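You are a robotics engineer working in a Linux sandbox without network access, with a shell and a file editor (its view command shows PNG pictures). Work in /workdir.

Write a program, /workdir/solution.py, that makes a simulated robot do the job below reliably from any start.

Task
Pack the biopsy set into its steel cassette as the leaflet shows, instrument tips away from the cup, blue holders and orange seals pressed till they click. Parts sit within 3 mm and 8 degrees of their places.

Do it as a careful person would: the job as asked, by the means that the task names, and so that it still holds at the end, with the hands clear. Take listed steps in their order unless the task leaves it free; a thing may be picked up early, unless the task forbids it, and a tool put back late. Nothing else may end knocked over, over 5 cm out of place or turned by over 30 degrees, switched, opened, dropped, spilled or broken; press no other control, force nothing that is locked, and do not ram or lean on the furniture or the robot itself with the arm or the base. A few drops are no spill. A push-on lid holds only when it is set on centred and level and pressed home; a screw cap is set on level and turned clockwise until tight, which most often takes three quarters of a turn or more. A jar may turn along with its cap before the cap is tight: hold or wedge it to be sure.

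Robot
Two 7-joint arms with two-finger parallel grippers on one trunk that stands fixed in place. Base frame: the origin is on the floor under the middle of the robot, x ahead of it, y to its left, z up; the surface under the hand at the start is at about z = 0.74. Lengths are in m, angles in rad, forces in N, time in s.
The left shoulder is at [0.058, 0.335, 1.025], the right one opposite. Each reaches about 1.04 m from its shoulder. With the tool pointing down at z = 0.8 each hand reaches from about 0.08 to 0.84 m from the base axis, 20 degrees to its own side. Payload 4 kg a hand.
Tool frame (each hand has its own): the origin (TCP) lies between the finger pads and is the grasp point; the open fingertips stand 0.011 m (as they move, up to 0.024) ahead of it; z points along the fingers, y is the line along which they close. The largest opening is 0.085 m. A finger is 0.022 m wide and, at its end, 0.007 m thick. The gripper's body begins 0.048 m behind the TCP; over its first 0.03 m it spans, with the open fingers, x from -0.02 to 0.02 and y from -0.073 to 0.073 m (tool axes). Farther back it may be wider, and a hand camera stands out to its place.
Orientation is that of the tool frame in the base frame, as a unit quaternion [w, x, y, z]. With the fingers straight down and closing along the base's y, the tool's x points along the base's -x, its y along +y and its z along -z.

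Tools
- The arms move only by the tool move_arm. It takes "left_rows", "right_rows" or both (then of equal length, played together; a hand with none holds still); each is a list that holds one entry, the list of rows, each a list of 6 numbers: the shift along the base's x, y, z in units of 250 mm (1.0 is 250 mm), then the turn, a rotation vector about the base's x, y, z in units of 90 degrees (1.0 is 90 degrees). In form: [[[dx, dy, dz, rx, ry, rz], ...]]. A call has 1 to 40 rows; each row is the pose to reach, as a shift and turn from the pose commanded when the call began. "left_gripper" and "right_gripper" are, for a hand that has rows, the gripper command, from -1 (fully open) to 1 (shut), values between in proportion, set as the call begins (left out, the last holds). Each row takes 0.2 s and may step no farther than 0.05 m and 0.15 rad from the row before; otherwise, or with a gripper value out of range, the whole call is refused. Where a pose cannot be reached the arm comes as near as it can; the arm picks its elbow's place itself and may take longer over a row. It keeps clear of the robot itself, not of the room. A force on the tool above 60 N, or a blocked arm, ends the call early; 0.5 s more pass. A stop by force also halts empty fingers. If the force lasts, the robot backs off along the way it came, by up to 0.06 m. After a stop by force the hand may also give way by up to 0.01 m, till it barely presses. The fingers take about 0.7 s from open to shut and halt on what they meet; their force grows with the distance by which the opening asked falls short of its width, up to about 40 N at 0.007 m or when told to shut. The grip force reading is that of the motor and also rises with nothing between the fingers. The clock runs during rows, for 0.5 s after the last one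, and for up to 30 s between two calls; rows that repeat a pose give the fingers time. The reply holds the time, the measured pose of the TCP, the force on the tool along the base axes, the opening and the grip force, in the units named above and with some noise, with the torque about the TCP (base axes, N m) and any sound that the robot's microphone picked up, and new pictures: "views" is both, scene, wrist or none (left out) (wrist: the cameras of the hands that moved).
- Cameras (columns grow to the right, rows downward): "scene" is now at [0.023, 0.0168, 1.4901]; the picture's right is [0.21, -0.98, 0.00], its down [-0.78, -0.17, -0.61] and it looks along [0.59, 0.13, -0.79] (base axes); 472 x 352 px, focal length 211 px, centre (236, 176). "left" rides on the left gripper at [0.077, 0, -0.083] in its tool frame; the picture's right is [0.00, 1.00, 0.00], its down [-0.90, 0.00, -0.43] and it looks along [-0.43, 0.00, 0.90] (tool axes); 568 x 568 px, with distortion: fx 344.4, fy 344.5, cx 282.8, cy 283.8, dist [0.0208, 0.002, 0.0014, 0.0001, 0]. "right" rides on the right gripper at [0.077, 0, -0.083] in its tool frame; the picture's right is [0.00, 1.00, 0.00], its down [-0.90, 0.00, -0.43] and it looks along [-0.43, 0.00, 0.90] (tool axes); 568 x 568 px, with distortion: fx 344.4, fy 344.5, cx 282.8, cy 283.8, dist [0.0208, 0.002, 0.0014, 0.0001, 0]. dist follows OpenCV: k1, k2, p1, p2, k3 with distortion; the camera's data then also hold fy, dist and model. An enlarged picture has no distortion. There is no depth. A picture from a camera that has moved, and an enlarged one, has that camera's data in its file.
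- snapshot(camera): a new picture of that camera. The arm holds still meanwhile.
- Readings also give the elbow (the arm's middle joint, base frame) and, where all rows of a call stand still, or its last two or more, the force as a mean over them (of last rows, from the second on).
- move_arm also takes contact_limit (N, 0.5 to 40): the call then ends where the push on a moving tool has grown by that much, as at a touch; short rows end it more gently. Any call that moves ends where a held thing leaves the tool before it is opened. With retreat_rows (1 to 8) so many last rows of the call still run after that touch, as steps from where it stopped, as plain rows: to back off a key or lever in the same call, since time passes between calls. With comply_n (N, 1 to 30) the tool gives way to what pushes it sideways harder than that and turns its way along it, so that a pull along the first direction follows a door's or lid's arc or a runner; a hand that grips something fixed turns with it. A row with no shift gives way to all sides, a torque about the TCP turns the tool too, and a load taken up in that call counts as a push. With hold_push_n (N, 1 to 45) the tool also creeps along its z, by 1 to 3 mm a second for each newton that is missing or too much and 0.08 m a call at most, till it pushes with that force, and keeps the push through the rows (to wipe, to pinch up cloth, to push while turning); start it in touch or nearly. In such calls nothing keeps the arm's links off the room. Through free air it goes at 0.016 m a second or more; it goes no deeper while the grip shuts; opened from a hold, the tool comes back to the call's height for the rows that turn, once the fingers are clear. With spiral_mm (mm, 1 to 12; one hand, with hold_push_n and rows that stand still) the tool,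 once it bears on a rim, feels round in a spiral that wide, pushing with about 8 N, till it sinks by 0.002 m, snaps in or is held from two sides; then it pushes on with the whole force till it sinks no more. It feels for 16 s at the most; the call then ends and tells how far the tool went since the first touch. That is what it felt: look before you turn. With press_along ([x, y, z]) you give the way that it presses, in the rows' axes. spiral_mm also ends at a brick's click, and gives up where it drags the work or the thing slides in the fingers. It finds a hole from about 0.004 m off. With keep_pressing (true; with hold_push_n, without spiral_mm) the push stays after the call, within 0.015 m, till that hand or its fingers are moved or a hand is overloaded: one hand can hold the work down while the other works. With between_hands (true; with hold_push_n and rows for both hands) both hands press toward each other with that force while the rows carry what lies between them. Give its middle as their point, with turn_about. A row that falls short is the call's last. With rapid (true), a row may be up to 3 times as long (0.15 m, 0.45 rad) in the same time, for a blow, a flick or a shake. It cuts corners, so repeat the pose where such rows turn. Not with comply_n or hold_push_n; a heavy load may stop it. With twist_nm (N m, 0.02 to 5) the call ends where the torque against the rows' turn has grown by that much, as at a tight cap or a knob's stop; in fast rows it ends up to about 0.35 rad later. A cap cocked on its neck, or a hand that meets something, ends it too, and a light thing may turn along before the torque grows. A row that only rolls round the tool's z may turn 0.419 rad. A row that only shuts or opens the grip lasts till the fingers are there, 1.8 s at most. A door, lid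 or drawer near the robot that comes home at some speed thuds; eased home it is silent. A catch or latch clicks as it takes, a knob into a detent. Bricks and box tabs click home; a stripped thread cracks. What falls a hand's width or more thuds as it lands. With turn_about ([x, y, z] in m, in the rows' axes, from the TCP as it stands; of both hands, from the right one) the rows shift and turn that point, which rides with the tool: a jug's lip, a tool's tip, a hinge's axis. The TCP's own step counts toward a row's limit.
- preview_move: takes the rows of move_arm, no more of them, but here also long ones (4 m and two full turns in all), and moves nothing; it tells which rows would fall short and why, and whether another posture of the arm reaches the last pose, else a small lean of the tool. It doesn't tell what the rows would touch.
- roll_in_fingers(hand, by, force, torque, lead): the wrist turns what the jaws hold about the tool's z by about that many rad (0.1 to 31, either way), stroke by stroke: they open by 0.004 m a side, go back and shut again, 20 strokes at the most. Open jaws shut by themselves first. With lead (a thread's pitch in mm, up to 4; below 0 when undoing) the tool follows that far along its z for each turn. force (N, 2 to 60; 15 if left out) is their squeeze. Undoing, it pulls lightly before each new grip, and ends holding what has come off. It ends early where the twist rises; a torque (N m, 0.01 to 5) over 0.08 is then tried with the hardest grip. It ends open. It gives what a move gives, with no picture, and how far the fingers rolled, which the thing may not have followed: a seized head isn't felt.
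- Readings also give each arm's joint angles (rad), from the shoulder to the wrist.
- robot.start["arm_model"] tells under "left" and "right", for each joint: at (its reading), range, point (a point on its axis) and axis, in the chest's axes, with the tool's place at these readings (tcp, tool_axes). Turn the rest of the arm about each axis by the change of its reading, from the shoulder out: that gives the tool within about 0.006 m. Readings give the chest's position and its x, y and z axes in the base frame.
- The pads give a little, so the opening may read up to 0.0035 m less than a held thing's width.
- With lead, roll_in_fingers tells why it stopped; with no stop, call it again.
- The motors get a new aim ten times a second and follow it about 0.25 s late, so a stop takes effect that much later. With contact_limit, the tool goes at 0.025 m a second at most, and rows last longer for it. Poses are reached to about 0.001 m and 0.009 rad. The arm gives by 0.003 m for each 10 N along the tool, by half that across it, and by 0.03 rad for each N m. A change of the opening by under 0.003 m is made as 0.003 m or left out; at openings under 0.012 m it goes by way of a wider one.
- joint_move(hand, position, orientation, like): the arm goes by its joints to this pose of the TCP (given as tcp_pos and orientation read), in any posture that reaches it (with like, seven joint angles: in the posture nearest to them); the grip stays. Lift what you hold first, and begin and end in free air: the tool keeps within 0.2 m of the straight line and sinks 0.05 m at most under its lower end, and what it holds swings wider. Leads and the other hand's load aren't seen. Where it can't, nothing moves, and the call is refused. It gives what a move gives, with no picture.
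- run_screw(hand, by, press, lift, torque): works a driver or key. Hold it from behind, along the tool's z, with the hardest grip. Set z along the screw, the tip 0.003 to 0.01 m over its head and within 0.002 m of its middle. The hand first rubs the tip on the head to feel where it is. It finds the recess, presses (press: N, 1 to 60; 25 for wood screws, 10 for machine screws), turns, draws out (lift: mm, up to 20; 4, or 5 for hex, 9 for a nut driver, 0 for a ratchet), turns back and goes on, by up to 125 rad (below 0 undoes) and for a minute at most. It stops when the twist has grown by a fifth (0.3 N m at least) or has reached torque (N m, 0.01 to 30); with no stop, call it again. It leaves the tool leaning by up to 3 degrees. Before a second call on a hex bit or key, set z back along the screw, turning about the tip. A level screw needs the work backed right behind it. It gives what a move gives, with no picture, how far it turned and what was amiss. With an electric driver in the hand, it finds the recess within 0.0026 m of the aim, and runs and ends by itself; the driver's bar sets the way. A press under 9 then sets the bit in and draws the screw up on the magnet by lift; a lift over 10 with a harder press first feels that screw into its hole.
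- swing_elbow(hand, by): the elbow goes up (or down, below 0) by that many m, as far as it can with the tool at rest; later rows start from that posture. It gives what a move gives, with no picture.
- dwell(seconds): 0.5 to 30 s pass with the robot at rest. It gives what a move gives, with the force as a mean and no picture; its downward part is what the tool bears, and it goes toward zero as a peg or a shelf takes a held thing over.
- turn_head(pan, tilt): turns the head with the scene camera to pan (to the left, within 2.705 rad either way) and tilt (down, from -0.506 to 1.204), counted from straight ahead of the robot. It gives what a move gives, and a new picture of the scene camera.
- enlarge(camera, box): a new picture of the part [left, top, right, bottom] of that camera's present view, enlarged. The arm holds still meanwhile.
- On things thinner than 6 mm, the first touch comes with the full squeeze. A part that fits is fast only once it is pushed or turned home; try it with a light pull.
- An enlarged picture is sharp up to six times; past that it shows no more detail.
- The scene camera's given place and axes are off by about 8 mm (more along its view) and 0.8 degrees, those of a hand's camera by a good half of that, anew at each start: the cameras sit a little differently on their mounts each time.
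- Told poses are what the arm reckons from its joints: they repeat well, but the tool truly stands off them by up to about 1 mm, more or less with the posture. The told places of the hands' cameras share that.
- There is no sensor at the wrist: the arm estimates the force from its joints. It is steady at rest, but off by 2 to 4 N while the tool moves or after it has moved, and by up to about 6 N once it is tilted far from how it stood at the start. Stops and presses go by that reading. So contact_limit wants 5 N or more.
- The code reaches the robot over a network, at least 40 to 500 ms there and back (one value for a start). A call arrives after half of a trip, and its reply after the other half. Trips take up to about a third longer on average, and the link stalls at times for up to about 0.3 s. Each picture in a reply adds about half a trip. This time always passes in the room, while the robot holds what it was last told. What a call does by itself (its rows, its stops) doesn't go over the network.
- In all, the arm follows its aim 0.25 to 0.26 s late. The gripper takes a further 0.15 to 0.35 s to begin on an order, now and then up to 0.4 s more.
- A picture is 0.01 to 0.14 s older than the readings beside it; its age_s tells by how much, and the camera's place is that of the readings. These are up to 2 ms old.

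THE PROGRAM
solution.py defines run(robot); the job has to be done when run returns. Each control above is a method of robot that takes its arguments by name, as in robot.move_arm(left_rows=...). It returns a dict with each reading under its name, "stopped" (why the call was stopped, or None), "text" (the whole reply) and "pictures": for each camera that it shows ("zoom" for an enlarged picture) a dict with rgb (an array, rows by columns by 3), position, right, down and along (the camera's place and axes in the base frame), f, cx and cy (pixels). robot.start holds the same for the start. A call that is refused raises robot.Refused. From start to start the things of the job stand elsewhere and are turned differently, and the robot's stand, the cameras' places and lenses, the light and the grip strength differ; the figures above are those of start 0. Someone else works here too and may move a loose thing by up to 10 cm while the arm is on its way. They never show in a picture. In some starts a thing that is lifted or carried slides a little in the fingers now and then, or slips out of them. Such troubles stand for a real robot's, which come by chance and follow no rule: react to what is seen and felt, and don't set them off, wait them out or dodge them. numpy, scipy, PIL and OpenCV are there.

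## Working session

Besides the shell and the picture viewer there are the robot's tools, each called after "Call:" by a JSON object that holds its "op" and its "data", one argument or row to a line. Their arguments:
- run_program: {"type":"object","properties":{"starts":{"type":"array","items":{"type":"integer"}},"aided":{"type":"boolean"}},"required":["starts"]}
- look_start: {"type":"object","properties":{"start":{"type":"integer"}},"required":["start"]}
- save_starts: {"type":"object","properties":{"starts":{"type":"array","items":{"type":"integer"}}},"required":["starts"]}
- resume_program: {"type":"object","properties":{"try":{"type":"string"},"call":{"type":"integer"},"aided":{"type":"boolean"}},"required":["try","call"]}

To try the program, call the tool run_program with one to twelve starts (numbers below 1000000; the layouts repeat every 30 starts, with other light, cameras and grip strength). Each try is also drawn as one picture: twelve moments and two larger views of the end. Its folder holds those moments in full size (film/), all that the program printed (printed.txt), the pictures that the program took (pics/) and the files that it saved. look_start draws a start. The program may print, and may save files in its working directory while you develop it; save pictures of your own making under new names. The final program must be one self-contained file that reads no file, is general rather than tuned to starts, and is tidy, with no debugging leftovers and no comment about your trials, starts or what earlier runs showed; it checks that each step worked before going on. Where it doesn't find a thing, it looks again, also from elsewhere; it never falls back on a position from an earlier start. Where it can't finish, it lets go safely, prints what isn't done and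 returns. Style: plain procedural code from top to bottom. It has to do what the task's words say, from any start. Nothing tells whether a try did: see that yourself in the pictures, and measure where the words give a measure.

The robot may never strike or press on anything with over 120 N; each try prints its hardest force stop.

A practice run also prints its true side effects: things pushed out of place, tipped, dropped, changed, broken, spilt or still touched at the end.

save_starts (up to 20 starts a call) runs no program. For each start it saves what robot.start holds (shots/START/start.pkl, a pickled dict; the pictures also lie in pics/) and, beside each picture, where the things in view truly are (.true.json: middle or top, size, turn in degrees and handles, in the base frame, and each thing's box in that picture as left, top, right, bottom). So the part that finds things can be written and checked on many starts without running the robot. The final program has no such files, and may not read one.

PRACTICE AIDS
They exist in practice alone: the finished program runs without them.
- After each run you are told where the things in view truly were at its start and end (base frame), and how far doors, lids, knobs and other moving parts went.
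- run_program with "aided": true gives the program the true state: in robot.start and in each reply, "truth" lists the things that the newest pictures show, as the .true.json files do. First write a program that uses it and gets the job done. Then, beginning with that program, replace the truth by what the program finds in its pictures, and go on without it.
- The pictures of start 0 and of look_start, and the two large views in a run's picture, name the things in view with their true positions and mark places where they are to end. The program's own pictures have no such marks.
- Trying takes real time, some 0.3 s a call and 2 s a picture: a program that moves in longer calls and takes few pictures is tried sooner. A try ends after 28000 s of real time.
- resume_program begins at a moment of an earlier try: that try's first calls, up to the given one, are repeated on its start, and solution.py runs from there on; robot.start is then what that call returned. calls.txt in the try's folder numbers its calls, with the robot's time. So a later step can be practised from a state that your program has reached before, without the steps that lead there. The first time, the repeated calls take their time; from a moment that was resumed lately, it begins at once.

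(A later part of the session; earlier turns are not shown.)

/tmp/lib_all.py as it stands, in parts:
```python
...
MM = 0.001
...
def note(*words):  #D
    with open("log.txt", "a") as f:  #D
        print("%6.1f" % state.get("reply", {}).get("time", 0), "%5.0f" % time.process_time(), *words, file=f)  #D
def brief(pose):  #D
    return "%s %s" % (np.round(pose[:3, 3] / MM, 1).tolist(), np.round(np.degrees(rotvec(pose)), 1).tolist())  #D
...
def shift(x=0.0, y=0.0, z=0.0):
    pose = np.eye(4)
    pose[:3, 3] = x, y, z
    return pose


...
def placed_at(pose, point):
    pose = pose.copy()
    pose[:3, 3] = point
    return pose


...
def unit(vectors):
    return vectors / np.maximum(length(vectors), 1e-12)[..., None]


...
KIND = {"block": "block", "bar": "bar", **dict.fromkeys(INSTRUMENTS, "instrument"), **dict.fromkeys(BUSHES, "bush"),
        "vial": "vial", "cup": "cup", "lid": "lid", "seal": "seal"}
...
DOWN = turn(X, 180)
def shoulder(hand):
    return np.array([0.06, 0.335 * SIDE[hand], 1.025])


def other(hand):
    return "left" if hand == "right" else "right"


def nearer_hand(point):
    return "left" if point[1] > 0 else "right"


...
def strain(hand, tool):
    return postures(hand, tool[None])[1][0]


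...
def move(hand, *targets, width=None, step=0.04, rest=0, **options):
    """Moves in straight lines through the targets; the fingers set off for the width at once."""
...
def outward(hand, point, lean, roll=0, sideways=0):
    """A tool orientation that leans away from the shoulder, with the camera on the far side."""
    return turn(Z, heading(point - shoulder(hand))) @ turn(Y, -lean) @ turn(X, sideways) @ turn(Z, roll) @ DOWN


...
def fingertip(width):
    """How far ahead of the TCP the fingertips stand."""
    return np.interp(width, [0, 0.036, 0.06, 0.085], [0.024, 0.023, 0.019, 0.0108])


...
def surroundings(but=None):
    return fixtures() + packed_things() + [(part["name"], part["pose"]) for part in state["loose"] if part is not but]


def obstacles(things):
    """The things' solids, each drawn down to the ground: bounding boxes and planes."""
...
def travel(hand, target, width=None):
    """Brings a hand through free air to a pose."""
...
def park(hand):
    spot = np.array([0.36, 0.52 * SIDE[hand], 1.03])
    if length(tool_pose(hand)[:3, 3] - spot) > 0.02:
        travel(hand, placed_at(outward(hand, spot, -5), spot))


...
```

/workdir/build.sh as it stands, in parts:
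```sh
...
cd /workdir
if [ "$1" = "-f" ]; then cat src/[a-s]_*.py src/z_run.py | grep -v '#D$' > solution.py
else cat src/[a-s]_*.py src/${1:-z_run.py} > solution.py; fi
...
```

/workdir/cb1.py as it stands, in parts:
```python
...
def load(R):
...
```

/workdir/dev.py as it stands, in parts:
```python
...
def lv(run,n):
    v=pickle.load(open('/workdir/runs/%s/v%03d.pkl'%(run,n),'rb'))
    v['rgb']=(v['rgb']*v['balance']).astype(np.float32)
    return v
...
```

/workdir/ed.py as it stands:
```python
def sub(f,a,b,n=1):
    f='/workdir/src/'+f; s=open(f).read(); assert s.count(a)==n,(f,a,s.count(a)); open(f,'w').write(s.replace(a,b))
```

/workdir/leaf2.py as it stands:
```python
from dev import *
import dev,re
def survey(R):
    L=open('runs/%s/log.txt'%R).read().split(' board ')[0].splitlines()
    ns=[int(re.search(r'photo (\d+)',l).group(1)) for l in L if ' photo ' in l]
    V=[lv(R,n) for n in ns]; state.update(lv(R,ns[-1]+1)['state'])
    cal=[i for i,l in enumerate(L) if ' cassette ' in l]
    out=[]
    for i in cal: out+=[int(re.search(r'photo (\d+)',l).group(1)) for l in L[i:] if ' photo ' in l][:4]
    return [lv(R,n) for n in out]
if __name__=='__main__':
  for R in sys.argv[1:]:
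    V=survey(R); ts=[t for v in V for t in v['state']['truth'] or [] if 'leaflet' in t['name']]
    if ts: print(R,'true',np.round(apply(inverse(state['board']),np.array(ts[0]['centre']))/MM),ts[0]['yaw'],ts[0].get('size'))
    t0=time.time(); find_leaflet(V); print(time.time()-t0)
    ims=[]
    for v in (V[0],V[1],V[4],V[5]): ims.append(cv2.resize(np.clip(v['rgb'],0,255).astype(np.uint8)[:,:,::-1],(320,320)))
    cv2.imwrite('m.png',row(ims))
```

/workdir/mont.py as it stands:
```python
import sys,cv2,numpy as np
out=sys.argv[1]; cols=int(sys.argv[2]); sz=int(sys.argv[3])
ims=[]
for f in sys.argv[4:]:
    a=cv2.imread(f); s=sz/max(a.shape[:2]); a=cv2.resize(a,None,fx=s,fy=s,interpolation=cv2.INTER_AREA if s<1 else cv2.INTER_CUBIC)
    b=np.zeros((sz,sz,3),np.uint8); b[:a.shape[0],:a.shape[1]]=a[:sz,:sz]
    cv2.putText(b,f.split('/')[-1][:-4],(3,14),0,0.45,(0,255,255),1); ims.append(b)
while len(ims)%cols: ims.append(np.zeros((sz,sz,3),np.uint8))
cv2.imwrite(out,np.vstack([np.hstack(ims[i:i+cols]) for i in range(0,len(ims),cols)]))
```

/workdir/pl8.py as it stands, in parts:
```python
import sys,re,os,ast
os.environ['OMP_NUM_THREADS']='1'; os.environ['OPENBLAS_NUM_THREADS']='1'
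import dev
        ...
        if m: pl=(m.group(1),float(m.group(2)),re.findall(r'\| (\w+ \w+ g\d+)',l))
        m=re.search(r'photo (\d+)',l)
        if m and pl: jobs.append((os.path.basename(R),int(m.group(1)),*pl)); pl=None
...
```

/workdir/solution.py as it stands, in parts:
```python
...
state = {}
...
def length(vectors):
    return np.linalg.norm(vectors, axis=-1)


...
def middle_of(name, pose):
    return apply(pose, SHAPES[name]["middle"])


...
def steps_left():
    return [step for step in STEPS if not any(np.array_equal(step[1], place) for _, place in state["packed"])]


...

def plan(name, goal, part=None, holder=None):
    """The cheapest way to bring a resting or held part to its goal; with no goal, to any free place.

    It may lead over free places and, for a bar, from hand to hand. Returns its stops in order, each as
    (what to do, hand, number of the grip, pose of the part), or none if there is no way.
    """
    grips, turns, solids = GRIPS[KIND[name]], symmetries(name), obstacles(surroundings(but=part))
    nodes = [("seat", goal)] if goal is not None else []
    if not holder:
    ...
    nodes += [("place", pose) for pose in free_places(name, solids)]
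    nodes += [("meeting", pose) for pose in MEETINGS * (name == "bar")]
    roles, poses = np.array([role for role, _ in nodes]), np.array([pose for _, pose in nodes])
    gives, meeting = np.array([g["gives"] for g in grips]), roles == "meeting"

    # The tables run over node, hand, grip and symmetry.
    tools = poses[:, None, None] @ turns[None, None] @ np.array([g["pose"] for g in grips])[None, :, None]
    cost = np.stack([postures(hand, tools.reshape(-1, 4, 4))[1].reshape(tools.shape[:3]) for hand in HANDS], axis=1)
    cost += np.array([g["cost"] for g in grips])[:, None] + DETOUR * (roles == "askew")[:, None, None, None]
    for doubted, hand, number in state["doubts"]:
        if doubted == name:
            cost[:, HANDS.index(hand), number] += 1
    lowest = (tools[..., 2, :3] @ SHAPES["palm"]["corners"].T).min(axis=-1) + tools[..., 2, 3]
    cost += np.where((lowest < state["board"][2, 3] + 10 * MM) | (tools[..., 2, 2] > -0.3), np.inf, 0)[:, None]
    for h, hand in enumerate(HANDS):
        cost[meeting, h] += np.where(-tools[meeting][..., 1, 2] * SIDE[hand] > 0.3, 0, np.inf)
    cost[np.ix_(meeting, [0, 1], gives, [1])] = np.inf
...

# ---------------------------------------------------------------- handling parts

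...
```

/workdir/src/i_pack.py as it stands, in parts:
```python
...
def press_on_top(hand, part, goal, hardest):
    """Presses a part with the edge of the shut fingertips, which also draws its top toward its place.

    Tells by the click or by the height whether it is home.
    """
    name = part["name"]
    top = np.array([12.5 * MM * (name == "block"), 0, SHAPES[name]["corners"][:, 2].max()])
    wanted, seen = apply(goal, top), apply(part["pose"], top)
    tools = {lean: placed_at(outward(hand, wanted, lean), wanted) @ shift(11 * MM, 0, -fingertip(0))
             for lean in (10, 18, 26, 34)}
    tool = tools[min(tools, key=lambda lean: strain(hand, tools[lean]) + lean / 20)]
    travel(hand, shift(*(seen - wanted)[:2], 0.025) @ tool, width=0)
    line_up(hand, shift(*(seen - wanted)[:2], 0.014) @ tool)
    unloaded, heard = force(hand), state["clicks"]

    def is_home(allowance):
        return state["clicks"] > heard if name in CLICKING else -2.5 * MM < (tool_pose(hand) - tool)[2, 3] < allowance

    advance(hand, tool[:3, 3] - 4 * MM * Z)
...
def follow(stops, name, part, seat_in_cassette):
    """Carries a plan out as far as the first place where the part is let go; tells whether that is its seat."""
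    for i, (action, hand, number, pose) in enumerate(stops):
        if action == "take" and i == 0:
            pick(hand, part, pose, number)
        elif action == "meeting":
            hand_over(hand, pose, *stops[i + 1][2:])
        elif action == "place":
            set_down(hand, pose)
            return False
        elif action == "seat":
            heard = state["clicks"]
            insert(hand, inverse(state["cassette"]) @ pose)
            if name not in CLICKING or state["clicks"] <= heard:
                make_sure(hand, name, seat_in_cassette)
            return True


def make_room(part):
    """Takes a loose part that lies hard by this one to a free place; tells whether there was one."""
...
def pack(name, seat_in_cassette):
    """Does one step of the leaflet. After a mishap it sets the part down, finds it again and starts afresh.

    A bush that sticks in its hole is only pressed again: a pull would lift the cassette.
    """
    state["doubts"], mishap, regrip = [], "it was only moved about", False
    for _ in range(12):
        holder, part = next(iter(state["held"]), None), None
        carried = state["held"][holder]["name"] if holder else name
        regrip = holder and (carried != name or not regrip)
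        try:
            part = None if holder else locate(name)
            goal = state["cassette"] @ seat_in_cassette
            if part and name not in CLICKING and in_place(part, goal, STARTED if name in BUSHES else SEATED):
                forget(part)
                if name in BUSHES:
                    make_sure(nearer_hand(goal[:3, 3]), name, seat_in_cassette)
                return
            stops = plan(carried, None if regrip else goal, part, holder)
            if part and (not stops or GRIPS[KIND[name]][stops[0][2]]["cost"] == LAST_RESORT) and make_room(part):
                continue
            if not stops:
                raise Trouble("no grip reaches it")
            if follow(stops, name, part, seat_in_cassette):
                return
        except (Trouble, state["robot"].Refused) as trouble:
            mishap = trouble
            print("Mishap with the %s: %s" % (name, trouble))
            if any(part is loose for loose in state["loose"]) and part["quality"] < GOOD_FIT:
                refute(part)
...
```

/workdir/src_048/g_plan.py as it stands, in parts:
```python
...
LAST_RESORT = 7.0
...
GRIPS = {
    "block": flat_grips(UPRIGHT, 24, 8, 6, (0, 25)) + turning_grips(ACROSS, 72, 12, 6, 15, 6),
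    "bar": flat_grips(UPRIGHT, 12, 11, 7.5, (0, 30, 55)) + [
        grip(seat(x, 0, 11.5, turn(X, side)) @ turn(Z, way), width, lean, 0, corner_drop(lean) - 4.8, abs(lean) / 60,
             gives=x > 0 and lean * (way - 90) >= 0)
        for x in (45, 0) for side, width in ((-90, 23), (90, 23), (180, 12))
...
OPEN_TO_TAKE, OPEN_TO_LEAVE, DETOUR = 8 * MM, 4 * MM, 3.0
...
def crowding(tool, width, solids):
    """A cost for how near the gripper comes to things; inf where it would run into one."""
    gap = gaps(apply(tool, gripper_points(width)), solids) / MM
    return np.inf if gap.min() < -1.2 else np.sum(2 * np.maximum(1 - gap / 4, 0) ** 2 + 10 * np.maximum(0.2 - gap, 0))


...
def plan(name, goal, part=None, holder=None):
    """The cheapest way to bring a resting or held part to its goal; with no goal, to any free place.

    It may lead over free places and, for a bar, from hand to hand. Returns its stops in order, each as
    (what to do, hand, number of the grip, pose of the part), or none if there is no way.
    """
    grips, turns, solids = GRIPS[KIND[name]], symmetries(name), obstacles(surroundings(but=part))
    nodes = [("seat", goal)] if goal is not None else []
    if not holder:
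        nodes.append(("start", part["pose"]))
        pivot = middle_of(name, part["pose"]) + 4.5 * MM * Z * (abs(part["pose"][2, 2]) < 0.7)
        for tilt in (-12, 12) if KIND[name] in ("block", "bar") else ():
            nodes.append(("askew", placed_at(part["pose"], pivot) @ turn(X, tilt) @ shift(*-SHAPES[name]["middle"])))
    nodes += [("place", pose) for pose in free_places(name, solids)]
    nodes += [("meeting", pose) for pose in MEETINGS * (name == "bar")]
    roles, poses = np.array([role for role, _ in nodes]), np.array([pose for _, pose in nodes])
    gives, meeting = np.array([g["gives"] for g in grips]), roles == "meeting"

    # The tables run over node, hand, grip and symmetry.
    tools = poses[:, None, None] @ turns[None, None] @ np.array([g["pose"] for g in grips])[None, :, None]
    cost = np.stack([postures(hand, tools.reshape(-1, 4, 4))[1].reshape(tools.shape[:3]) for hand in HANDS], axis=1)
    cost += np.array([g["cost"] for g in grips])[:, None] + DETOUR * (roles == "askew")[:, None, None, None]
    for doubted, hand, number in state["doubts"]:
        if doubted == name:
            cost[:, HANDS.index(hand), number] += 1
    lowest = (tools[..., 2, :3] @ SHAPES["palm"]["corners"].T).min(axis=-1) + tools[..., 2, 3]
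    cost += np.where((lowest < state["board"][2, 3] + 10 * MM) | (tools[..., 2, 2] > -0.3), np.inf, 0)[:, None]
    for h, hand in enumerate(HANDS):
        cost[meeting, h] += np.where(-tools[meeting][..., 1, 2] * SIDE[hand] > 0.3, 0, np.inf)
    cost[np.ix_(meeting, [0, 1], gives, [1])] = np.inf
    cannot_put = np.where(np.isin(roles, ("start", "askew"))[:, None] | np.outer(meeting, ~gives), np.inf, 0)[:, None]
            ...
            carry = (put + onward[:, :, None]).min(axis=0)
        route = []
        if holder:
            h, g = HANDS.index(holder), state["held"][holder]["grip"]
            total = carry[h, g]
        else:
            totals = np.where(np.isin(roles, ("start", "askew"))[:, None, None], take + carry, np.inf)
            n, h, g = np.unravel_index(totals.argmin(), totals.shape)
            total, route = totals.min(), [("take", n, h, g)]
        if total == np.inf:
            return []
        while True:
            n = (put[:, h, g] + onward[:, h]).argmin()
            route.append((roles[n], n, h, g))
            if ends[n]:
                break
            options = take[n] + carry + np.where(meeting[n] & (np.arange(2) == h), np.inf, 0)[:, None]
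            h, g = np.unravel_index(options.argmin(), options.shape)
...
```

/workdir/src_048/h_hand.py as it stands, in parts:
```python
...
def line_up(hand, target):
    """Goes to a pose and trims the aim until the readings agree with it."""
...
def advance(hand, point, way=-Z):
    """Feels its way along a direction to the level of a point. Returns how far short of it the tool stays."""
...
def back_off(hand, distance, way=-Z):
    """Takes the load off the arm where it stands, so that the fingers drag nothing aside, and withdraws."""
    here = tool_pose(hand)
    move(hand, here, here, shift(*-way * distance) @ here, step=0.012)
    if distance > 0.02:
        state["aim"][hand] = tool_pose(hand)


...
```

View /workdir/m.png

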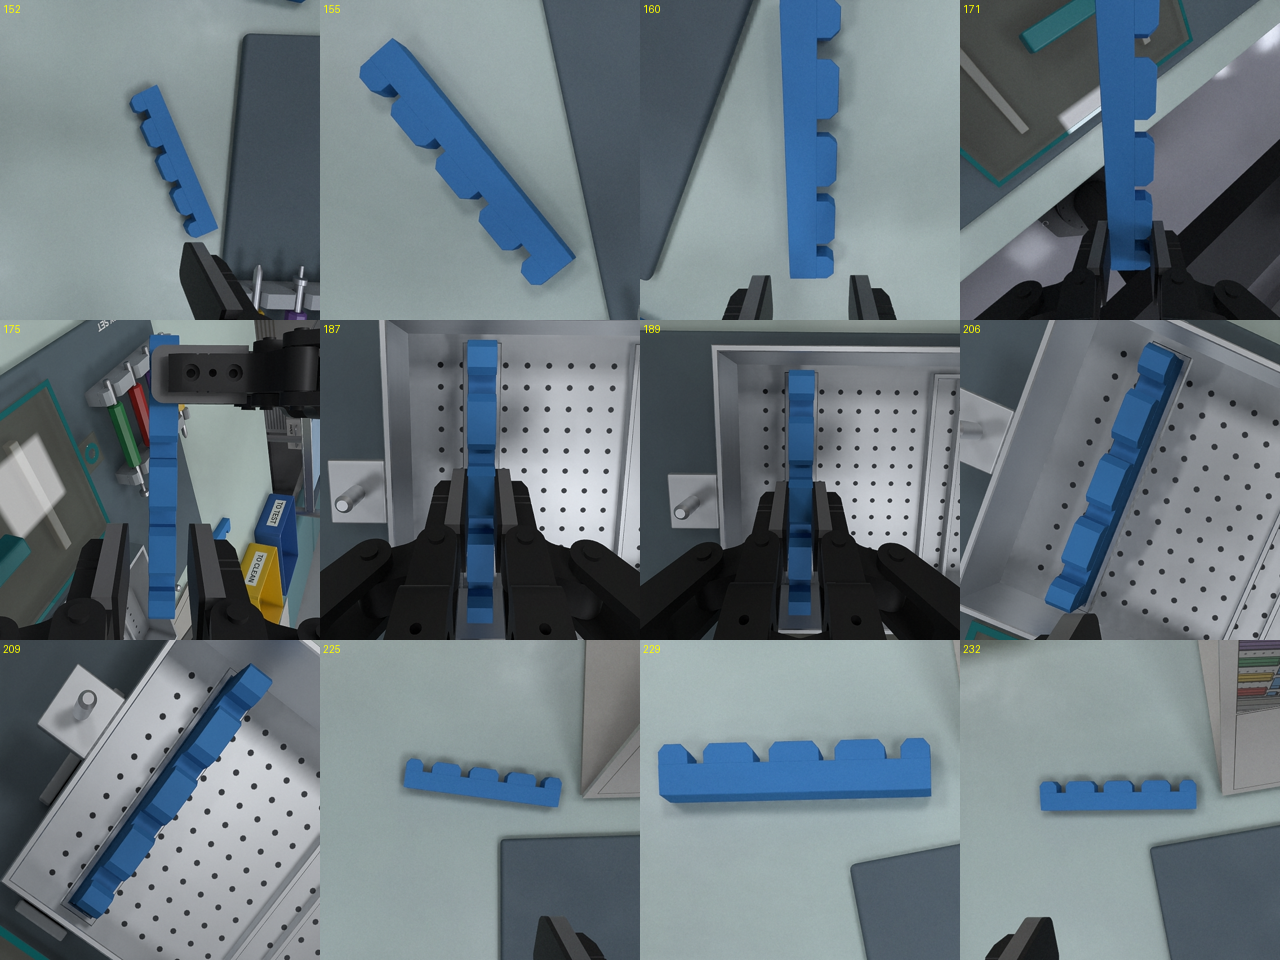

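```bash
cd /workdir && cat > ask2.py <<'E'
import re,glob,os,numpy as np
from scipy.spatial.transform import Rotation as R
for d in sorted(glob.glob('runs/0[2-4]*')):
    if not os.path.exists(d+'/log.txt'): continue
    L=open(d+'/log.txt').read().splitlines()
    for i,l in enumerate(L):
        m=re.search(r'plan (bar|block) [\d.]+ \d+ \| take (\w+) g(\d+) ([\d.]+) \[(.*?)\]',l)
        if not m: continue
        v=[int(x) for x in m.group(5).split(',')]
        M=R.from_rotvec(np.radians(v[3:])).as_matrix()
        tilt=np.degrees(np.arcsin(M[2,1]))
        prev=[x for x in L[max(0,i-6):i] if 'settled' in x]
        if abs(tilt)>8:
            nxt=[]
            for x in L[i+1:]:
                if ' plan ' in x or 'STEP' in x: break
                if 'TROUBLE' in x: nxt.append(x.split('TROUBLE')[1])
            print(d[5:],m.group(1),'g'+m.group(3),m.group(4),v[:3],'%.0f'%tilt,re.findall(r'tilt \d+',prev[-1]) if prev else '',nxt)
E
python3 ask2.py; cat mc.py | head -50
```

```text
022_start18 block g7 3.1 [777, -223, 784] -12 ['tilt 0'] []
023_start11 bar g38 5.8 [389, 86, 769] 12 ['tilt 90'] []
023_start41 bar g38 5.7 [388, 86, 768] 12 ['tilt 90'] []
023_start48 block g7 3.1 [777, -221, 786] -12 ['tilt 0'] [' block the fingers missed it']
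024_start11 bar g8 2.1 [584, 300, 784] 11 ['tilt 167'] [' bar it is not in its place']
024_start41 bar g38 5.7 [388, 86, 768] 12 ['tilt 90'] []
024_start71 bar g38 5.9 [388, 87, 768] 12 ['tilt 90'] []
025_start11 bar g38 5.8 [389, 86, 769] 12 ['tilt 90'] [' bar it does not go in']
025_start78 block g7 3.1 [777, -223, 784] -12 ['tilt 0'] [' block the fingers missed it']
026_start101 bar g38 5.6 [388, 87, 768] 12 ['tilt 90'] []
026_start108 block g7 3.1 [777, -222, 786] -12 ['tilt 0'] [' block the fingers missed it']
026_start95 bar g72 3.6 [786, 274, 771] -12 ['tilt 90'] [' bar it is no longer there']
027_start121 bar g38 0.1 [414, 285, 773] -14 ['tilt 76'] []
027_start123 bar g37 0.2 [435, 82, 792] 11 ['tilt 102'] []
028_start125 bar g72 3.6 [785, 273, 771] -12 [] []
028_start131 bar g38 5.8 [387, 86, 768] 12 [] []
029_start137 bar g58 18.2 [686, 230, 780] 12 ['tilt 90'] [' bar the fingers missed it']
029_start138 block g7 3.1 [777, -222, 786] -12 ['tilt 0'] [' block the fingers missed it']
029_start151 bar g37 0.6 [415, 287, 775] -13 ['tilt 76'] []
030_start138 block g7 3.1 [777, -222, 785] -12 ['tilt 0'] [' block the fingers missed it']
030_start155 bar g72 3.6 [784, 273, 771] -12 ['tilt 90'] [' bar it has slid in the fingers']
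032_start161 bar g49 5.8 [388, 87, 768] -12 ['tilt 90'] [' bar it slipped out of the fingers']
032_start161 bar g49 5.5 [388, 83, 768] -12 ['tilt 90'] []
033_start181 bar g37 0.6 [415, 288, 775] -13 ['tilt 76'] [' bar it has slid in the fingers']
043_start305 bar g72 3.6 [784, 274, 771] -12 ['tilt 90'] [' bar it slipped out of the fingers']
044_start191 bar g38 5.7 [388, 87, 768] 12 ['tilt 90'] []
044_start378 block g7 3.1 [775, -224, 781] -12 ['tilt 0'] []
045_start211 bar g38 0.0 [414, 284, 774] -13 ['tilt 76'] []
045_start215 bar g72 3.6 [785, 274, 771] -12 ['tilt 90'] [' bar it has slid in the fingers']
045_start217 bar g28 7.1 [743, 247, 782] -12 ['tilt 0'] []
047_start241 bar g37 0.6 [415, 287, 775] -14 ['tilt 76'] []
047_start245 bar g72 3.6 [784, 274, 771] -12 ['tilt 90'] [' bar it has slid in the fingers']
047_start251 bar g49 5.5 [387, 86, 769] -12 ['tilt 90'] []
049_start29 bar g38 5.0 [840, 302, 770] -12 ['tilt 90'] [' bar it has slid in the fingers']
from leaf2 import *
import dev,os,copy
RUNS=['015_start0','014_start1','017_start2','015_start3','017_start4','017_start5','014_start6','018_start7','018_start8','018_start9']
def stock(R):
    f='/tmp/stk_%s.pkl'%R
    if not os.path.exists(f):
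        V=survey(R); find_leaflet(V); state['loose']=[settle(V,p) for p in state['loose']]; pickle.dump(state,open(f,'wb'))
    state.update(pickle.load(open(f,'rb'))); state['doubts']=[]
if __name__=='__main__':
  rng=np.random.default_rng(int(sys.argv[1])); N=int(sys.argv[2]); tot=0; fails=0; slow=0
  dev.note=lambda *w:None
  for R in RUNS[int(sys.argv[1])%2::2]:
    stock(R)
    for name,st,depth in STEPS:
        ps=[p for p in state['loose'] if p['name']==name]
        if ps:
            part=ps[0]; p0=part['pose']; solids=obstacles(surroundings(but=part))
            for k in range(N+1):
                if k:
                    for _ in range(60):
                        a=rng.uniform(0,7); r=rng.uniform(0.04,0.1); o=placed_at(p0,0)
                        pose=stood(name,o,middle_of(name,p0)+[r*np.cos(a),r*np.sin(a),0])
                        pts=apply(pose,SHAPES[name]['edges'][:,0]); g=[ground_at(p) for p in pts[::5]]
                        pts[:,2]=max(g)+4.5*MM
                        if np.ptp(g)==0 and gaps(pts,solids).min()>4*MM and apply(inverse(state['board']),pts)[:,0].min()>-0.21 and abs(g[0]-state['board'][2,3]-0.012)>1e-4: break
                    else: continue
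                    part['pose']=pose
                t0=time.time(); tot+=1
                try: plan(name,state['cassette']@st,part)
                except Trouble as e:
                    fails+=1
                    near=sorted((round(float(length(middle_of(p['name'],p['pose'])-middle_of(name,part['pose'])))/MM),p['name']) for p in state['loose'] if p is not part)[:2]
                    print('FAIL',R[-1],name,k,brief(inverse(state['board'])@part['pose']),near,flush=True)
                slow=max(slow,time.time()-t0)
            forget(part)
        state['packed'].append((name,st))
  print(tot,fails,'slowest',slow)
```

```bash
cd /workdir && cat > ext.py <<'E'
import json,glob,numpy as np,collections
rows=collections.defaultdict(set)
for d in sorted(glob.glob('shots/*')):
    th={}
    for f in glob.glob(d+'/pics/*.true.json'):
        j=json.load(open(f)); j=j if isinstance(j,list) else j.get('things',j)
        for t in j:
            if 'middle' in t: th[(t['name'],tuple(np.round(t['middle'],3)))]=t
    b=[k[1] for k in th if 'board' in k[0]]
    if not b: continue
    for (n,p),t in th.items(): rows[n].add((round(p[0]-b[0][0],3),round(p[1]-b[0][1],3),p[0],p[1]))
for n,r in rows.items():
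    r=np.array(list(r)); print(n,len(r),r.min(0),r.max(0),'maxr %.3f'%np.hypot(r[:,2],r[:,3]).max(),'from shoulder %.3f'%np.hypot(r[:,2]-.058,abs(r[:,3])-.335).max())
E
python3 ext.py; python3 mont.py m.png 3 400 runs/048_start29/pics/{134,137,141}_zoom.png
```

```text
(no output)
```

View /workdir/m.png

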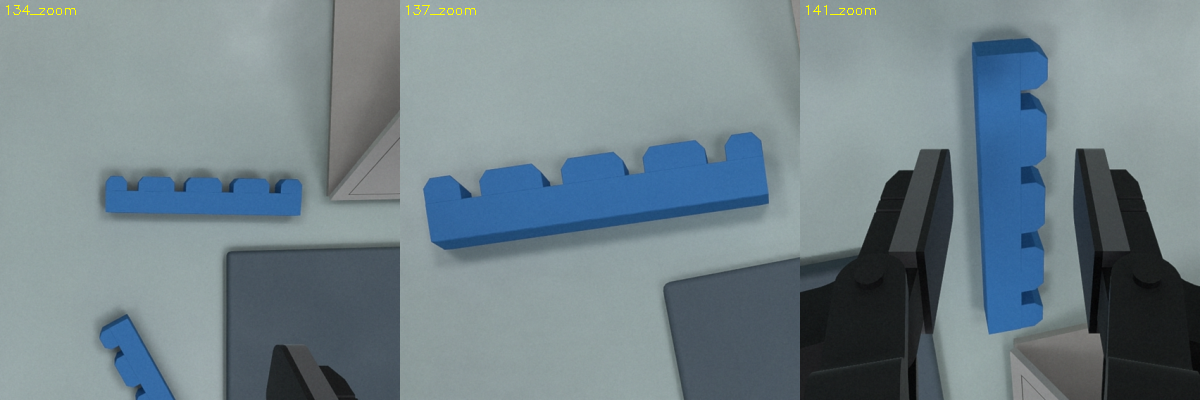

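```bash
cd /workdir && cat > ask3.py <<'E'
import sys,re,os
os.environ['OMP_NUM_THREADS']='1'; os.environ['OPENBLAS_NUM_THREADS']='1'
import dev
from dev import *
import inspect
src=open('solution.py').read()
code=src[src.index('def plan('):src.index('# ---------------------------------------------------------------- handling')]
def first(R,name,g):
    pl=None
    for l in open('runs/'+R+'/log.txt'):
        if re.search(r'plan %s .*?\| take \w+ g%d '%(name,g),l): pl=l
        m=re.search(r'photo (\d+)',l)
        if m and pl: return int(m.group(1))
for R,name,g in (('047_start245','bar',72),('047_start251','bar',49),('044_start191','bar',38),('044_start378','block',7),('049_start29','bar',38),('047_start241','bar',37)):
    n=first(R,name,g)
    for c in ('DETOUR','50'):
        exec(code.replace('DETOUR * (roles == "askew")',c+' * (roles == "askew")'),dev.__dict__)
        v=lv(R,n); state.clear(); state.update(v['state']); state['doubts']=[]
        part=min((p for p in state['loose'] if p['name']==name),key=lambda p:length(middle_of(name,p['pose'])-v['tool'][:3,3]))
        out=[]; dev.note=lambda *w:out.append(w)
        st=dev.plan(name,state['cassette']@[s for s in steps_left() if s[0]==name][0][1],part)
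        print(R,n,c,' '.join(map(str,out[-1]))[:260].replace(', ',',') if out else None)
E
python3 ask3.py
```

```text
047_start245 33 DETOUR plan bar 7.16 27 | take left g72 3.6 [784,274,771,-11,-9,13] | meeting left g72 0.2 [458,24,903,-31,0,-27] | take right g7 0.4 [490,-30,898,-2,-84,139] | seat right g7 0.0 [708,28,788,0,-16,0]
047_start245 33 50 plan bar 9.76 284 | take left g106 1.4 [826,279,767,2,-16,12] | place left g106 1.1 [511,-254,775,-13,-13,-89] | take right g60 0.9 [511,-215,773,0,0,90] | meeting right g60 0.2 [539,-22,902,29,-8,-29] | take left g7 0.1 [510,30,898,-62,
047_start251 33 DETOUR plan bar 8.97 297 | take right g49 5.5 [387,86,769,-10,-9,87] | meeting right g49 0.0 [455,1,902,30,0,0] | take left g6 0.4 [503,30,897,11,88,152] | seat left g6 0.1 [662,77,788,0,-8,0]
047_start251 33 50 plan bar 27.04 261 | take left g37 23.8 [391,82,767,6,6,-92] | meeting left g37 0.1 [542,24,903,-31,0,27] | take right g7 0.1 [510,-30,898,62,1,19] | seat right g7 0.0 [658,77,788,0,-16,0]
044_start191 33 DETOUR plan bar 4.08 14 | take left g38 0.8 [616,416,765,0,0,29] | meeting left g38 0.2 [539,22,902,-29,-8,29] | take right g7 0.1 [510,-30,898,62,1,19] | seat right g7 0.0 [660,78,787,0,-16,0]
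044_start191 33 50 plan bar 4.08 14 | take left g38 0.8 [616,416,765,0,0,29] | meeting left g38 0.2 [539,22,902,-29,-8,29] | take right g7 0.1 [510,-30,898,62,1,19] | seat right g7 0.0 [660,78,787,0,-16,0]
044_start378 28 DETOUR plan block 3.76 12 | take right g7 3.1 [775,-224,781,4,-22,93] | seat right g7 0.6 [733,-37,786,0,-16,0]
044_start378 28 50 plan block 3.76 14 | take right g35 0.0 [776,-217,774,0,-16,2] | place right g35 0.1 [630,-308,766,-6,-15,-45] | take right g7 0.1 [629,-316,773,6,-15,45] | seat right g7 0.6 [733,-37,786,0,-16,0]
049_start29 33 DETOUR plan bar 8.29 7 | take left g38 5.0 [840,302,770,-10,-9,87] | meeting left g38 0.2 [539,22,902,-29,-8,29] | take right g7 0.1 [510,-30,898,62,1,19] | seat right g7 0.0 [710,27,788,0,-16,0]
049_start29 33 50 plan bar 55.29 7 | take left g38 52.0 [840,302,770,-10,-9,87] | meeting left g38 0.2 [539,22,902,-29,-8,29] | take right g7 0.1 [510,-30,898,62,1,19] | seat right g7 0.0 [710,27,788,0,-16,0]
047_start241 40 DETOUR plan bar 3.83 12 | take left g37 0.6 [415,287,775,-15,-5,74] | meeting left g37 0.1 [542,24,903,-31,0,27] | take right g7 0.1 [510,-30,898,62,1,19] | seat right g7 0.0 [659,-6,788,0,-16,0]
047_start241 40 50 plan bar 3.83 12 | take left g37 0.6 [415,287,775,-15,-5,74] | meeting left g37 0.1 [542,24,903,-31,0,27] | take right g7 0.1 [510,-30,898,62,1,19] | seat right g7 0.0 [659,-6,788,0,-16,0]
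```

```bash
cd /workdir && ls shots | tr '\n' ' '; ls shots/3 shots/3/pics; head -c 700 shots/3/pics/*scene*.true.json; cat dev.py
```

```text
0 1 180 186 2 210 211 212 213 214 215 216 217 218 219 220 221 222 223 224 225 226 227 228 229 240 241 242 243 244 245 246 247 248 249 250 251 252 253 254 255 256 257 258 259 270 271 272 273 274 275 276 277 278 279 280 281 282 283 284 285 286 287 288 289 3 300 301 302 303 304 305 306 307 308 309 310 311 312 313 314 315 316 317 318 319 330 331 332 333 334 335 336 337 338 339 340 341 342 343 344 345 346 347 348 349 360 361 362 363 364 365 366 367 368 369 370 371 372 373 374 375 376 377 378 379 390 391 392 393 394 395 396 397 398 399 4 400 401 402 403 404 405 406 407 408 409 420 421 422 423 424 425 426 427 428 429 430 431 432 433 434 435 436 437 438 439 450 451 452 453 454 455 456 457 458 459 460 461 462 463 464 465 466 467 5 6 7 8 9 shots/3:
pics
start.pkl

shots/3/pics:
000_left.json
000_left.png
000_left.true.json
000_right.json
000_right.png
000_right.true.json
000_scene.json
000_scene.png
000_scene.true.json
{"time_s": 0.0, "things": [{"name": "ball probe", "centre": [0.518, 0.204, 0.765], "size": [0.123, 0.014, 0.014], "yaw": 180.0, "tilt": 15, "foot_top_z": [0.756, 0.773], "box": [199, 165, 204, 186]}, {"name": "blunt obturator", "centre": [0.518, 0.272, 0.765], "size": [0.123, 0.014, 0.014], "yaw": 180.0, "tilt": 15, "foot_top_z": [0.756, 0.773], "box": [184, 164, 190, 186]}, {"name": "tissue tamper", "centre": [0.518, 0.17, 0.765], "size": [0.123, 0.014, 0.014], "yaw": 180.0, "tilt": 15, "foot_top_z": [0.756, 0.773], "box": [206, 164, 211, 187]}, {"name": "depth gauge", "centre": [0.517, 0.239, 0.765], "size": [0.123, 0.014, 0.014], "yaw": -180.0, "tilt": 15, "foot_top_z": [0.756, 0.773], "bimport glob, pickle, sys, numpy as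 np
np.set_printoptions(precision=2,suppress=True,linewidth=170)
src="".join(open(f).read() for f in sorted(glob.glob('/workdir/src/[a-s]_*.py')))
open('/tmp/lib_all.py','w').write(src)
exec(compile(src,'/tmp/lib_all.py','exec'))
def note(*w): print(*[str(x)[:260] for x in w])
def lv(run,n):
    v=pickle.load(open('/workdir/runs/%s/v%03d.pkl'%(run,n),'rb'))
    v['rgb']=(v['rgb']*v['balance']).astype(np.float32)
    return v
def gridrect(v,plane,half,pixel,step=10,gain=1.3):
    im=np.clip(rectify(v,v['rgb'].astype(np.float32),plane,half,pixel)*gain,0,255).astype(np.uint8)[:,:,::-1].copy()
    h,w=im.shape[:2]
    for k in range(-300,300):
        u=int(round(w//2+k*MM/pixel)); t=int(round(h//2+k*MM/pixel))
        if 0<=u<w:
            cv2.line(im,(u,0),(u,10 if k%5==0 else 4),(0,0,255),1)
            if k%step==0: cv2.putText(im,str(k),(u+2,22),0,0.4,(0,0,255),1); im[::4,u]=(0,0,255)
        if 0<=t<h:
            cv2.line(im,(0,t),(10 if k%5==0 else 4,t),(0,0,255),1)
            if k%step==0: cv2.putText(im,str(k),(12,t-2),0,0.4,(0,0,255),1); im[t,::4]=(0,0,255)
    return im
def stack(ims,out='m.png'):
    w=max(i.shape[1] for i in ims)
    cv2.imwrite(out,np.vstack([np.pad(i,((0,4),(0,w-i.shape[1]),(0,0))) for i in ims]))
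def row(ims):
    h=max(i.shape[0] for i in ims)
    return np.hstack([np.pad(i,((0,h-i.shape[0]),(0,4),(0,0))) for i in ims])
```

Call:
{"op": "save_starts", "data": {
  "starts": [10,11,12,13,14,15,16,17,18,19,20,21,22,23,24,25,26,27,28,29]
}}

```text
shots/10: start.pkl, pics/000_scene.true.json, pics/000_right.true.json, pics/000_left.true.json
shots/11: start.pkl, pics/000_scene.true.json, pics/000_right.true.json, pics/000_left.true.json
shots/12: start.pkl, pics/000_scene.true.json, pics/000_right.true.json, pics/000_left.true.json
shots/13: start.pkl, pics/000_scene.true.json, pics/000_right.true.json, pics/000_left.true.json
shots/14: start.pkl, pics/000_scene.true.json, pics/000_right.true.json, pics/000_left.true.json
shots/15: start.pkl, pics/000_scene.true.json, pics/000_right.true.json, pics/000_left.true.json
shots/16: start.pkl, pics/000_scene.true.json, pics/000_right.true.json, pics/000_left.true.json
shots/17: start.pkl, pics/000_scene.true.json, pics/000_right.true.json, pics/000_left.true.json
shots/18: start.pkl, pics/000_scene.true.json, pics/000_right.true.json, pics/000_left.true.json
shots/19: start.pkl, pics/000_scene.true.json, pics/000_right.true.json, pics/000_left.true.json
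shots/20: start.pkl, pics/000_scene.true.json, pics/000_right.true.json, pics/000_left.true.json
shots/21: start.pkl, pics/000_scene.true.json, pics/000_right.true.json, pics/000_left.true.json
shots/22: start.pkl, pics/000_scene.true.json, pics/000_right.true.json, pics/000_left.true.json
shots/23: start.pkl, pics/000_scene.true.json, pics/000_right.true.json, pics/000_left.true.json
shots/24: start.pkl, pics/000_scene.true.json, pics/000_right.true.json, pics/000_left.true.json
shots/25: start.pkl, pics/000_scene.true.json, pics/000_right.true.json, pics/000_left.true.json
shots/26: start.pkl, pics/000_scene.true.json, pics/000_right.true.json, pics/000_left.true.json
shots/27: start.pkl, pics/000_scene.true.json, pics/000_right.true.json, pics/000_left.true.json
shots/28: start.pkl, pics/000_scene.true.json, pics/000_right.true.json, pics/000_left.true.json
shots/29: start.pkl, pics/000_scene.true.json, pics/000_right.true.json, pics/000_left.true.json
```

```bash
cd /workdir && cat > ext.py <<'E'
import json,glob,numpy as np,collections,pickle
L=collections.defaultdict(dict)
for d in sorted(glob.glob('shots/*')):
    k=int(d[6:])%30
    for f in glob.glob(d+'/pics/*.true.json'):
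        for t in json.load(open(f))['things']:
            if 'centre' in t and not any(n==t['name'] and np.abs(np.subtract(p,t['centre'])).max()<0.01 for n,p in L[k]):
                L[k][(t['name'],tuple(t['centre']))]=t
pickle.dump(dict(L),open('/tmp/layouts.pkl','wb'))
import cv2
im=np.full((700,1100,3),255,np.uint8)
P=lambda x,y:(int(550-y*1000),int(380-x*1000))
cv2.rectangle(im,P(.17,.29),P(-.17,-.29),(0,0,0),1); cv2.rectangle(im,P(.153,.118),P(.007,-.118),(0,0,0),1); cv2.line(im,P(.2,.21),P(.2,-.21),(0,0,0),2)
rows=collections.defaultdict(list)
for k,th in sorted(L.items()):
    b=[p for n,p in th if 'lid' in n][0]; b=(b[0]+.083,b[1])
    for (n,p),t in th.items():
        x,y=p[0]-b[0],p[1]-b[1]; rows[n].append((x,y,p[0],p[1]))
        if 'bar' in n:
            a=np.radians(t['yaw']+90); d=.062*np.array([np.cos(a),np.sin(a)])
            cv2.line(im,P(x-d[0],y-d[1]),P(x+d[0],y+d[1]),(200,80,0) if abs(t.get('tilt',0)-90)<30 else (0,160,0),2); cv2.putText(im,str(k),P(x,y),0,.4,(0,0,0),1)
        elif any(w in n for w in('bush','cup','vial','seal','block')):
            cv2.circle(im,P(x,y),6 if 'block' in n else 3,(200,80,0) if 'block' in n else (0,0,255),-1)
cv2.imwrite('m.png',im)
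np.set_printoptions(precision=3,suppress=True)
for n,r in rows.items():
    r=np.array(r); print(n,len(r),r.min(0),r.max(0),'from shoulder %.3f'%np.hypot(r[:,2]-.058,abs(r[:,3])-.335).max())
E
python3 ext.py
```

```text
ball probe 30 [-0.068  0.204  0.468  0.104] [-0.067  0.204  0.618  0.304] from shoulder 0.566
blunt obturator 30 [-0.068  0.272  0.468  0.172] [-0.067  0.272  0.618  0.372] from shoulder 0.560
tissue tamper 30 [-0.068  0.17   0.468  0.07 ] [-0.067  0.17   0.618  0.27 ] from shoulder 0.572
depth gauge 30 [-0.068  0.239  0.467  0.139] [-0.068  0.239  0.617  0.339] from shoulder 0.561
white guide bush 30 [ 0.025 -0.339  0.56  -0.358] [ 0.143 -0.22   0.778 -0.125] from shoulder 0.720
black guide bush 30 [-0.014 -0.315  0.56  -0.383] [ 0.144 -0.223  0.779 -0.165] from shoulder 0.722
pink guide bush 30 [-0.202 -0.391  0.388 -0.459] [0.262 0.012 0.897 0.043] from shoulder 0.851
small steel cup 30 [-0.182 -0.399  0.408 -0.499] [ 0.268 -0.177  0.903 -0.139] from shoulder 0.846
steam indicator vial 30 [-0.202 -0.394  0.348 -0.441] [0.242 0.084 0.877 0.084] from shoulder 0.820
cassette lid 30 [-0.083  0.     0.452 -0.1  ] [-0.083  0.     0.602  0.1  ] from shoulder 0.614
notched silicone bar 60 [-0.196  0.131  0.389  0.107] [0.222 0.421 0.842 0.497] from shoulder 0.788
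silicone guide block 30 [ 0.062 -0.299  0.632 -0.355] [ 0.142 -0.223  0.782 -0.155] from shoulder 0.734
tamper seal 60 [-0.203 -0.394  0.333 -0.469] [0.292 0.125 0.927 0.175] from shoulder 0.872
biopsy set board 30 [ 0.     0.     0.535 -0.1  ] [0.    0.    0.685 0.1  ] from shoulder 0.689
instrument cassette 10 [ 0.08   0.     0.615 -0.1  ] [0.08  0.    0.765 0.1  ] from shoulder 0.762
```

View /workdir/m.png

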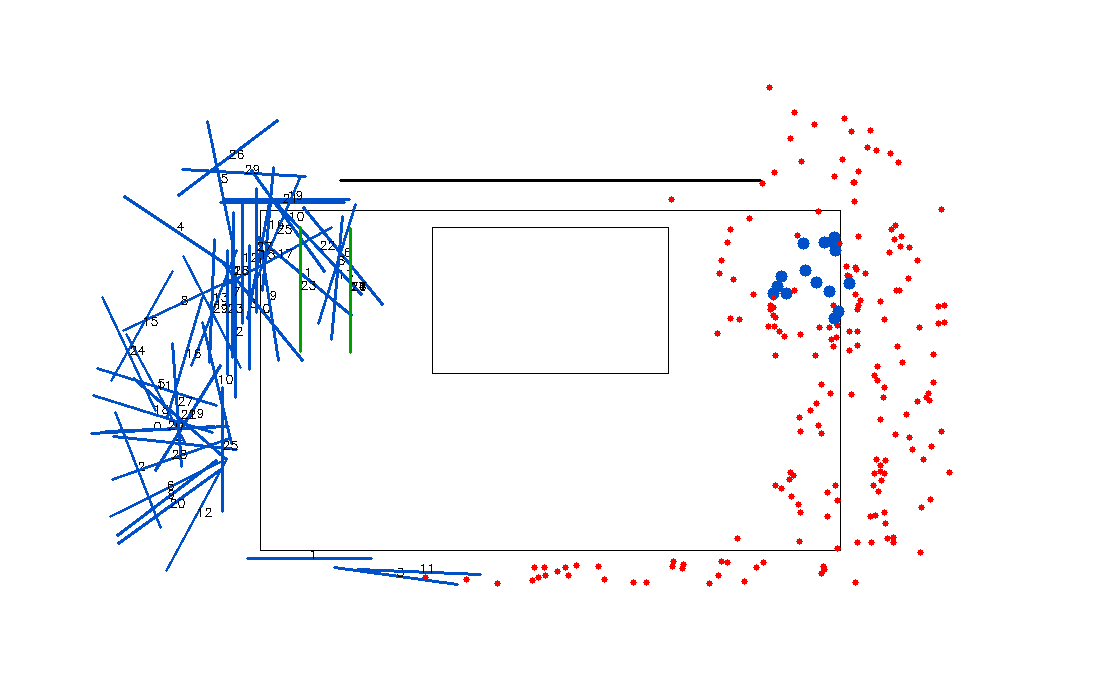

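```bash
cd /workdir && python3 - <<'E'
from ed import sub
sub('g_plan.py','''    cost += np.array([g["cost"] for g in grips])[:, None] + DETOUR * (roles == "askew")[:, None, None, None]
''','''    cost += np.array([g["cost"] for g in grips])[:, None] + LAST_RESORT * (roles == "askew")[:, None, None, None]
''')
sub('g_plan.py','''            total, route = totals.min(), [("take", n, h, g)]
''','''            firm = roles[n] == "start" and grips[g]["cost"] < LAST_RESORT
            total, route = totals.min(), [("pick" if firm else "pinch", n, h, g)]
''')
sub('g_plan.py','''    (what to do, hand, number of the grip, pose of the part), or none if there is no way.
''','''    (what to do, hand, number of the grip, pose of the part), or none if there is no way. The first is
    a "pinch" instead of a "pick" where the fingers will get only a slight hold.
''')
sub('i_pack.py','''        if action == "take" and i == 0:
''','''        if action in ("pick", "pinch"):
''')
sub('i_pack.py','''            if part and (not stops or GRIPS[KIND[name]][stops[0][2]]["cost"] == LAST_RESORT) and make_room(part):
                continue
''','''            hard_to_take = part and (not stops or (stops[0][0] == "pinch" and attempt % 3 < 2))
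            if hard_to_take and (draw_in(part) or make_room(part)):
                continue
''')
sub('i_pack.py','''    for _ in range(12):
        holder''','''    for attempt in range(12):
        holder''')
sub('i_pack.py','''    tools = {lean: placed_at(outward(hand, wanted, lean), wanted) @ shift(11 * MM, 0, -fingertip(0))
             for lean in (10, 18, 26, 34)}
''','''    tools = {lean: tips_at(hand, wanted, lean) for lean in (10, 18, 26, 34)}
''')
s=open('src/h_hand.py').read()
s=s.rstrip('\n')+'''


def tips_at(hand, point, lean):
    """The tool pose that brings the lower edge of the shut, leaning fingertips to a point."""
    return placed_at(outward(hand, point, lean), point) @ shift(11 * MM, 0, -fingertip(0))


def draw_in(part):
    """Hooks one end of a bar that lies across at the edge of reach and draws it nearer; tells whether it could."""
    middle, along = middle_of(part["name"], part["pose"]), part["pose"][:3, 0]
    hand, solids = nearer_hand(middle), obstacles(surroundings(but=part))
    inward, across = shoulder(hand) - middle, unit(np.cross(along, Z))
    if part["name"] != "bar" or abs(inward @ across) < 0.62:
        return False
    way, options = across * np.sign(inward @ across), []
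    for end, lean in itertools.product((-0.05, -0.03, 0.03, 0.05), (12, 20, 28, 36, 44)):
        hook = middle + end * along - 3 * MM * Z
        path = [shift(*travelled * way) @ tips_at(hand, hook, lean) for travelled in np.arange(-0.04, 0.07, 0.02)]
        room = max(crowding(tool, 0, solids) for tool in path) + crowding(path[0], 0, obstacles(surroundings()))
        options.append((strain(hand, path[0]) + room + lean / 15 - 100 * abs(end), path))
    cost, path = min(options, key=lambda option: option[0])
    note("draw in %.1f" % cost, brief(path[0] @ DOWN))  #D
    if cost == np.inf:
        return False
    park(other(hand))
    travel(hand, shift(z=0.035) @ path[0], width=0)
    line_up(hand, shift(z=0.025) @ path[0])
    if advance(hand, path[0][:3, 3]) < 2.5 * MM:
        advance(hand, path[4][:3, 3], way)
    move(hand, shift(*-0.01 * way) @ state["aim"][hand])
    back_off(hand, 0.045)
    part["pose"], part["leeway"] = shift(*0.02 * way) @ part["pose"], 0.05
    return True


'''
open('src/h_hand.py','w').write(s)
E
./build.sh; sed -n '/^def remember/,/^# ----/p' src/e_see.py; sed -n '/^def refute/,/^def /p;/^def is_refuted/,/^def /p' src/e_see.py
```

```text
1895 solution.py
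def remember(found):
    """Keeps, of the old and the new sightings, the best that agree with the set and with each other.

    The cassette is full of edges, so a sighting in it counts for less.
    """
    kept = []
    for part in sorted(found + state["loose"], key=lambda part: 0.2 * in_cassette(part) - part["quality"]):
        name = part["name"]
        if not is_refuted(part) and [k["name"] for k in kept].count(name) < count_loose(name) and not any(
                overlap((name, part["pose"]), (k["name"], k["pose"])) for k in kept):
            kept.append(part)
    state["loose"] = kept


def forget(part):
    state["loose"] = [kept for kept in state["loose"] if kept is not part]


def refute(part):
    """Drops a sighting that proved false; only a clearly better one is believed at that spot."""
    forget(part)
    state["refuted"].append({**part, "quality": min(part["quality"], GOOD_FIT)})


def take_stock(view, but=None, astray=None):
    """Brings the list of loose parts up to date with a view; what it fails to show counts as doubtful."""
    for part in state["loose"]:
        if part["name"] != but and in_sight(view, core(part["name"], part["pose"]), screens()).mean() > 0.8:
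            part["quality"] = max(0.2, fit_loose([view], part["name"], part["pose"])["quality"])
    remember([part for name in KIND if name != but and count_loose(name)
              for part in detect(view, name, name == astray)])
    note("stock", "; ".join("%s %.2f %s" % (p["name"], p["quality"], np.round(middle_of(p["name"], p["pose"]) / MM).astype(int).tolist()) for p in state["loose"]))  #D


def is_refuted(part):
    name = part["name"]
    return any(old["name"] == name and length(middle_of(name, old["pose"]) - middle_of(name, part["pose"])) < 10 * MM
               and part["quality"] < old["quality"] + 0.1 for old in state["refuted"])


def remember(found):
def refute(part):
    """Drops a sighting that proved false; only a clearly better one is believed at that spot."""
    forget(part)
    state["refuted"].append({**part, "quality": min(part["quality"], GOOD_FIT)})


def take_stock(view, but=None, astray=None):
```

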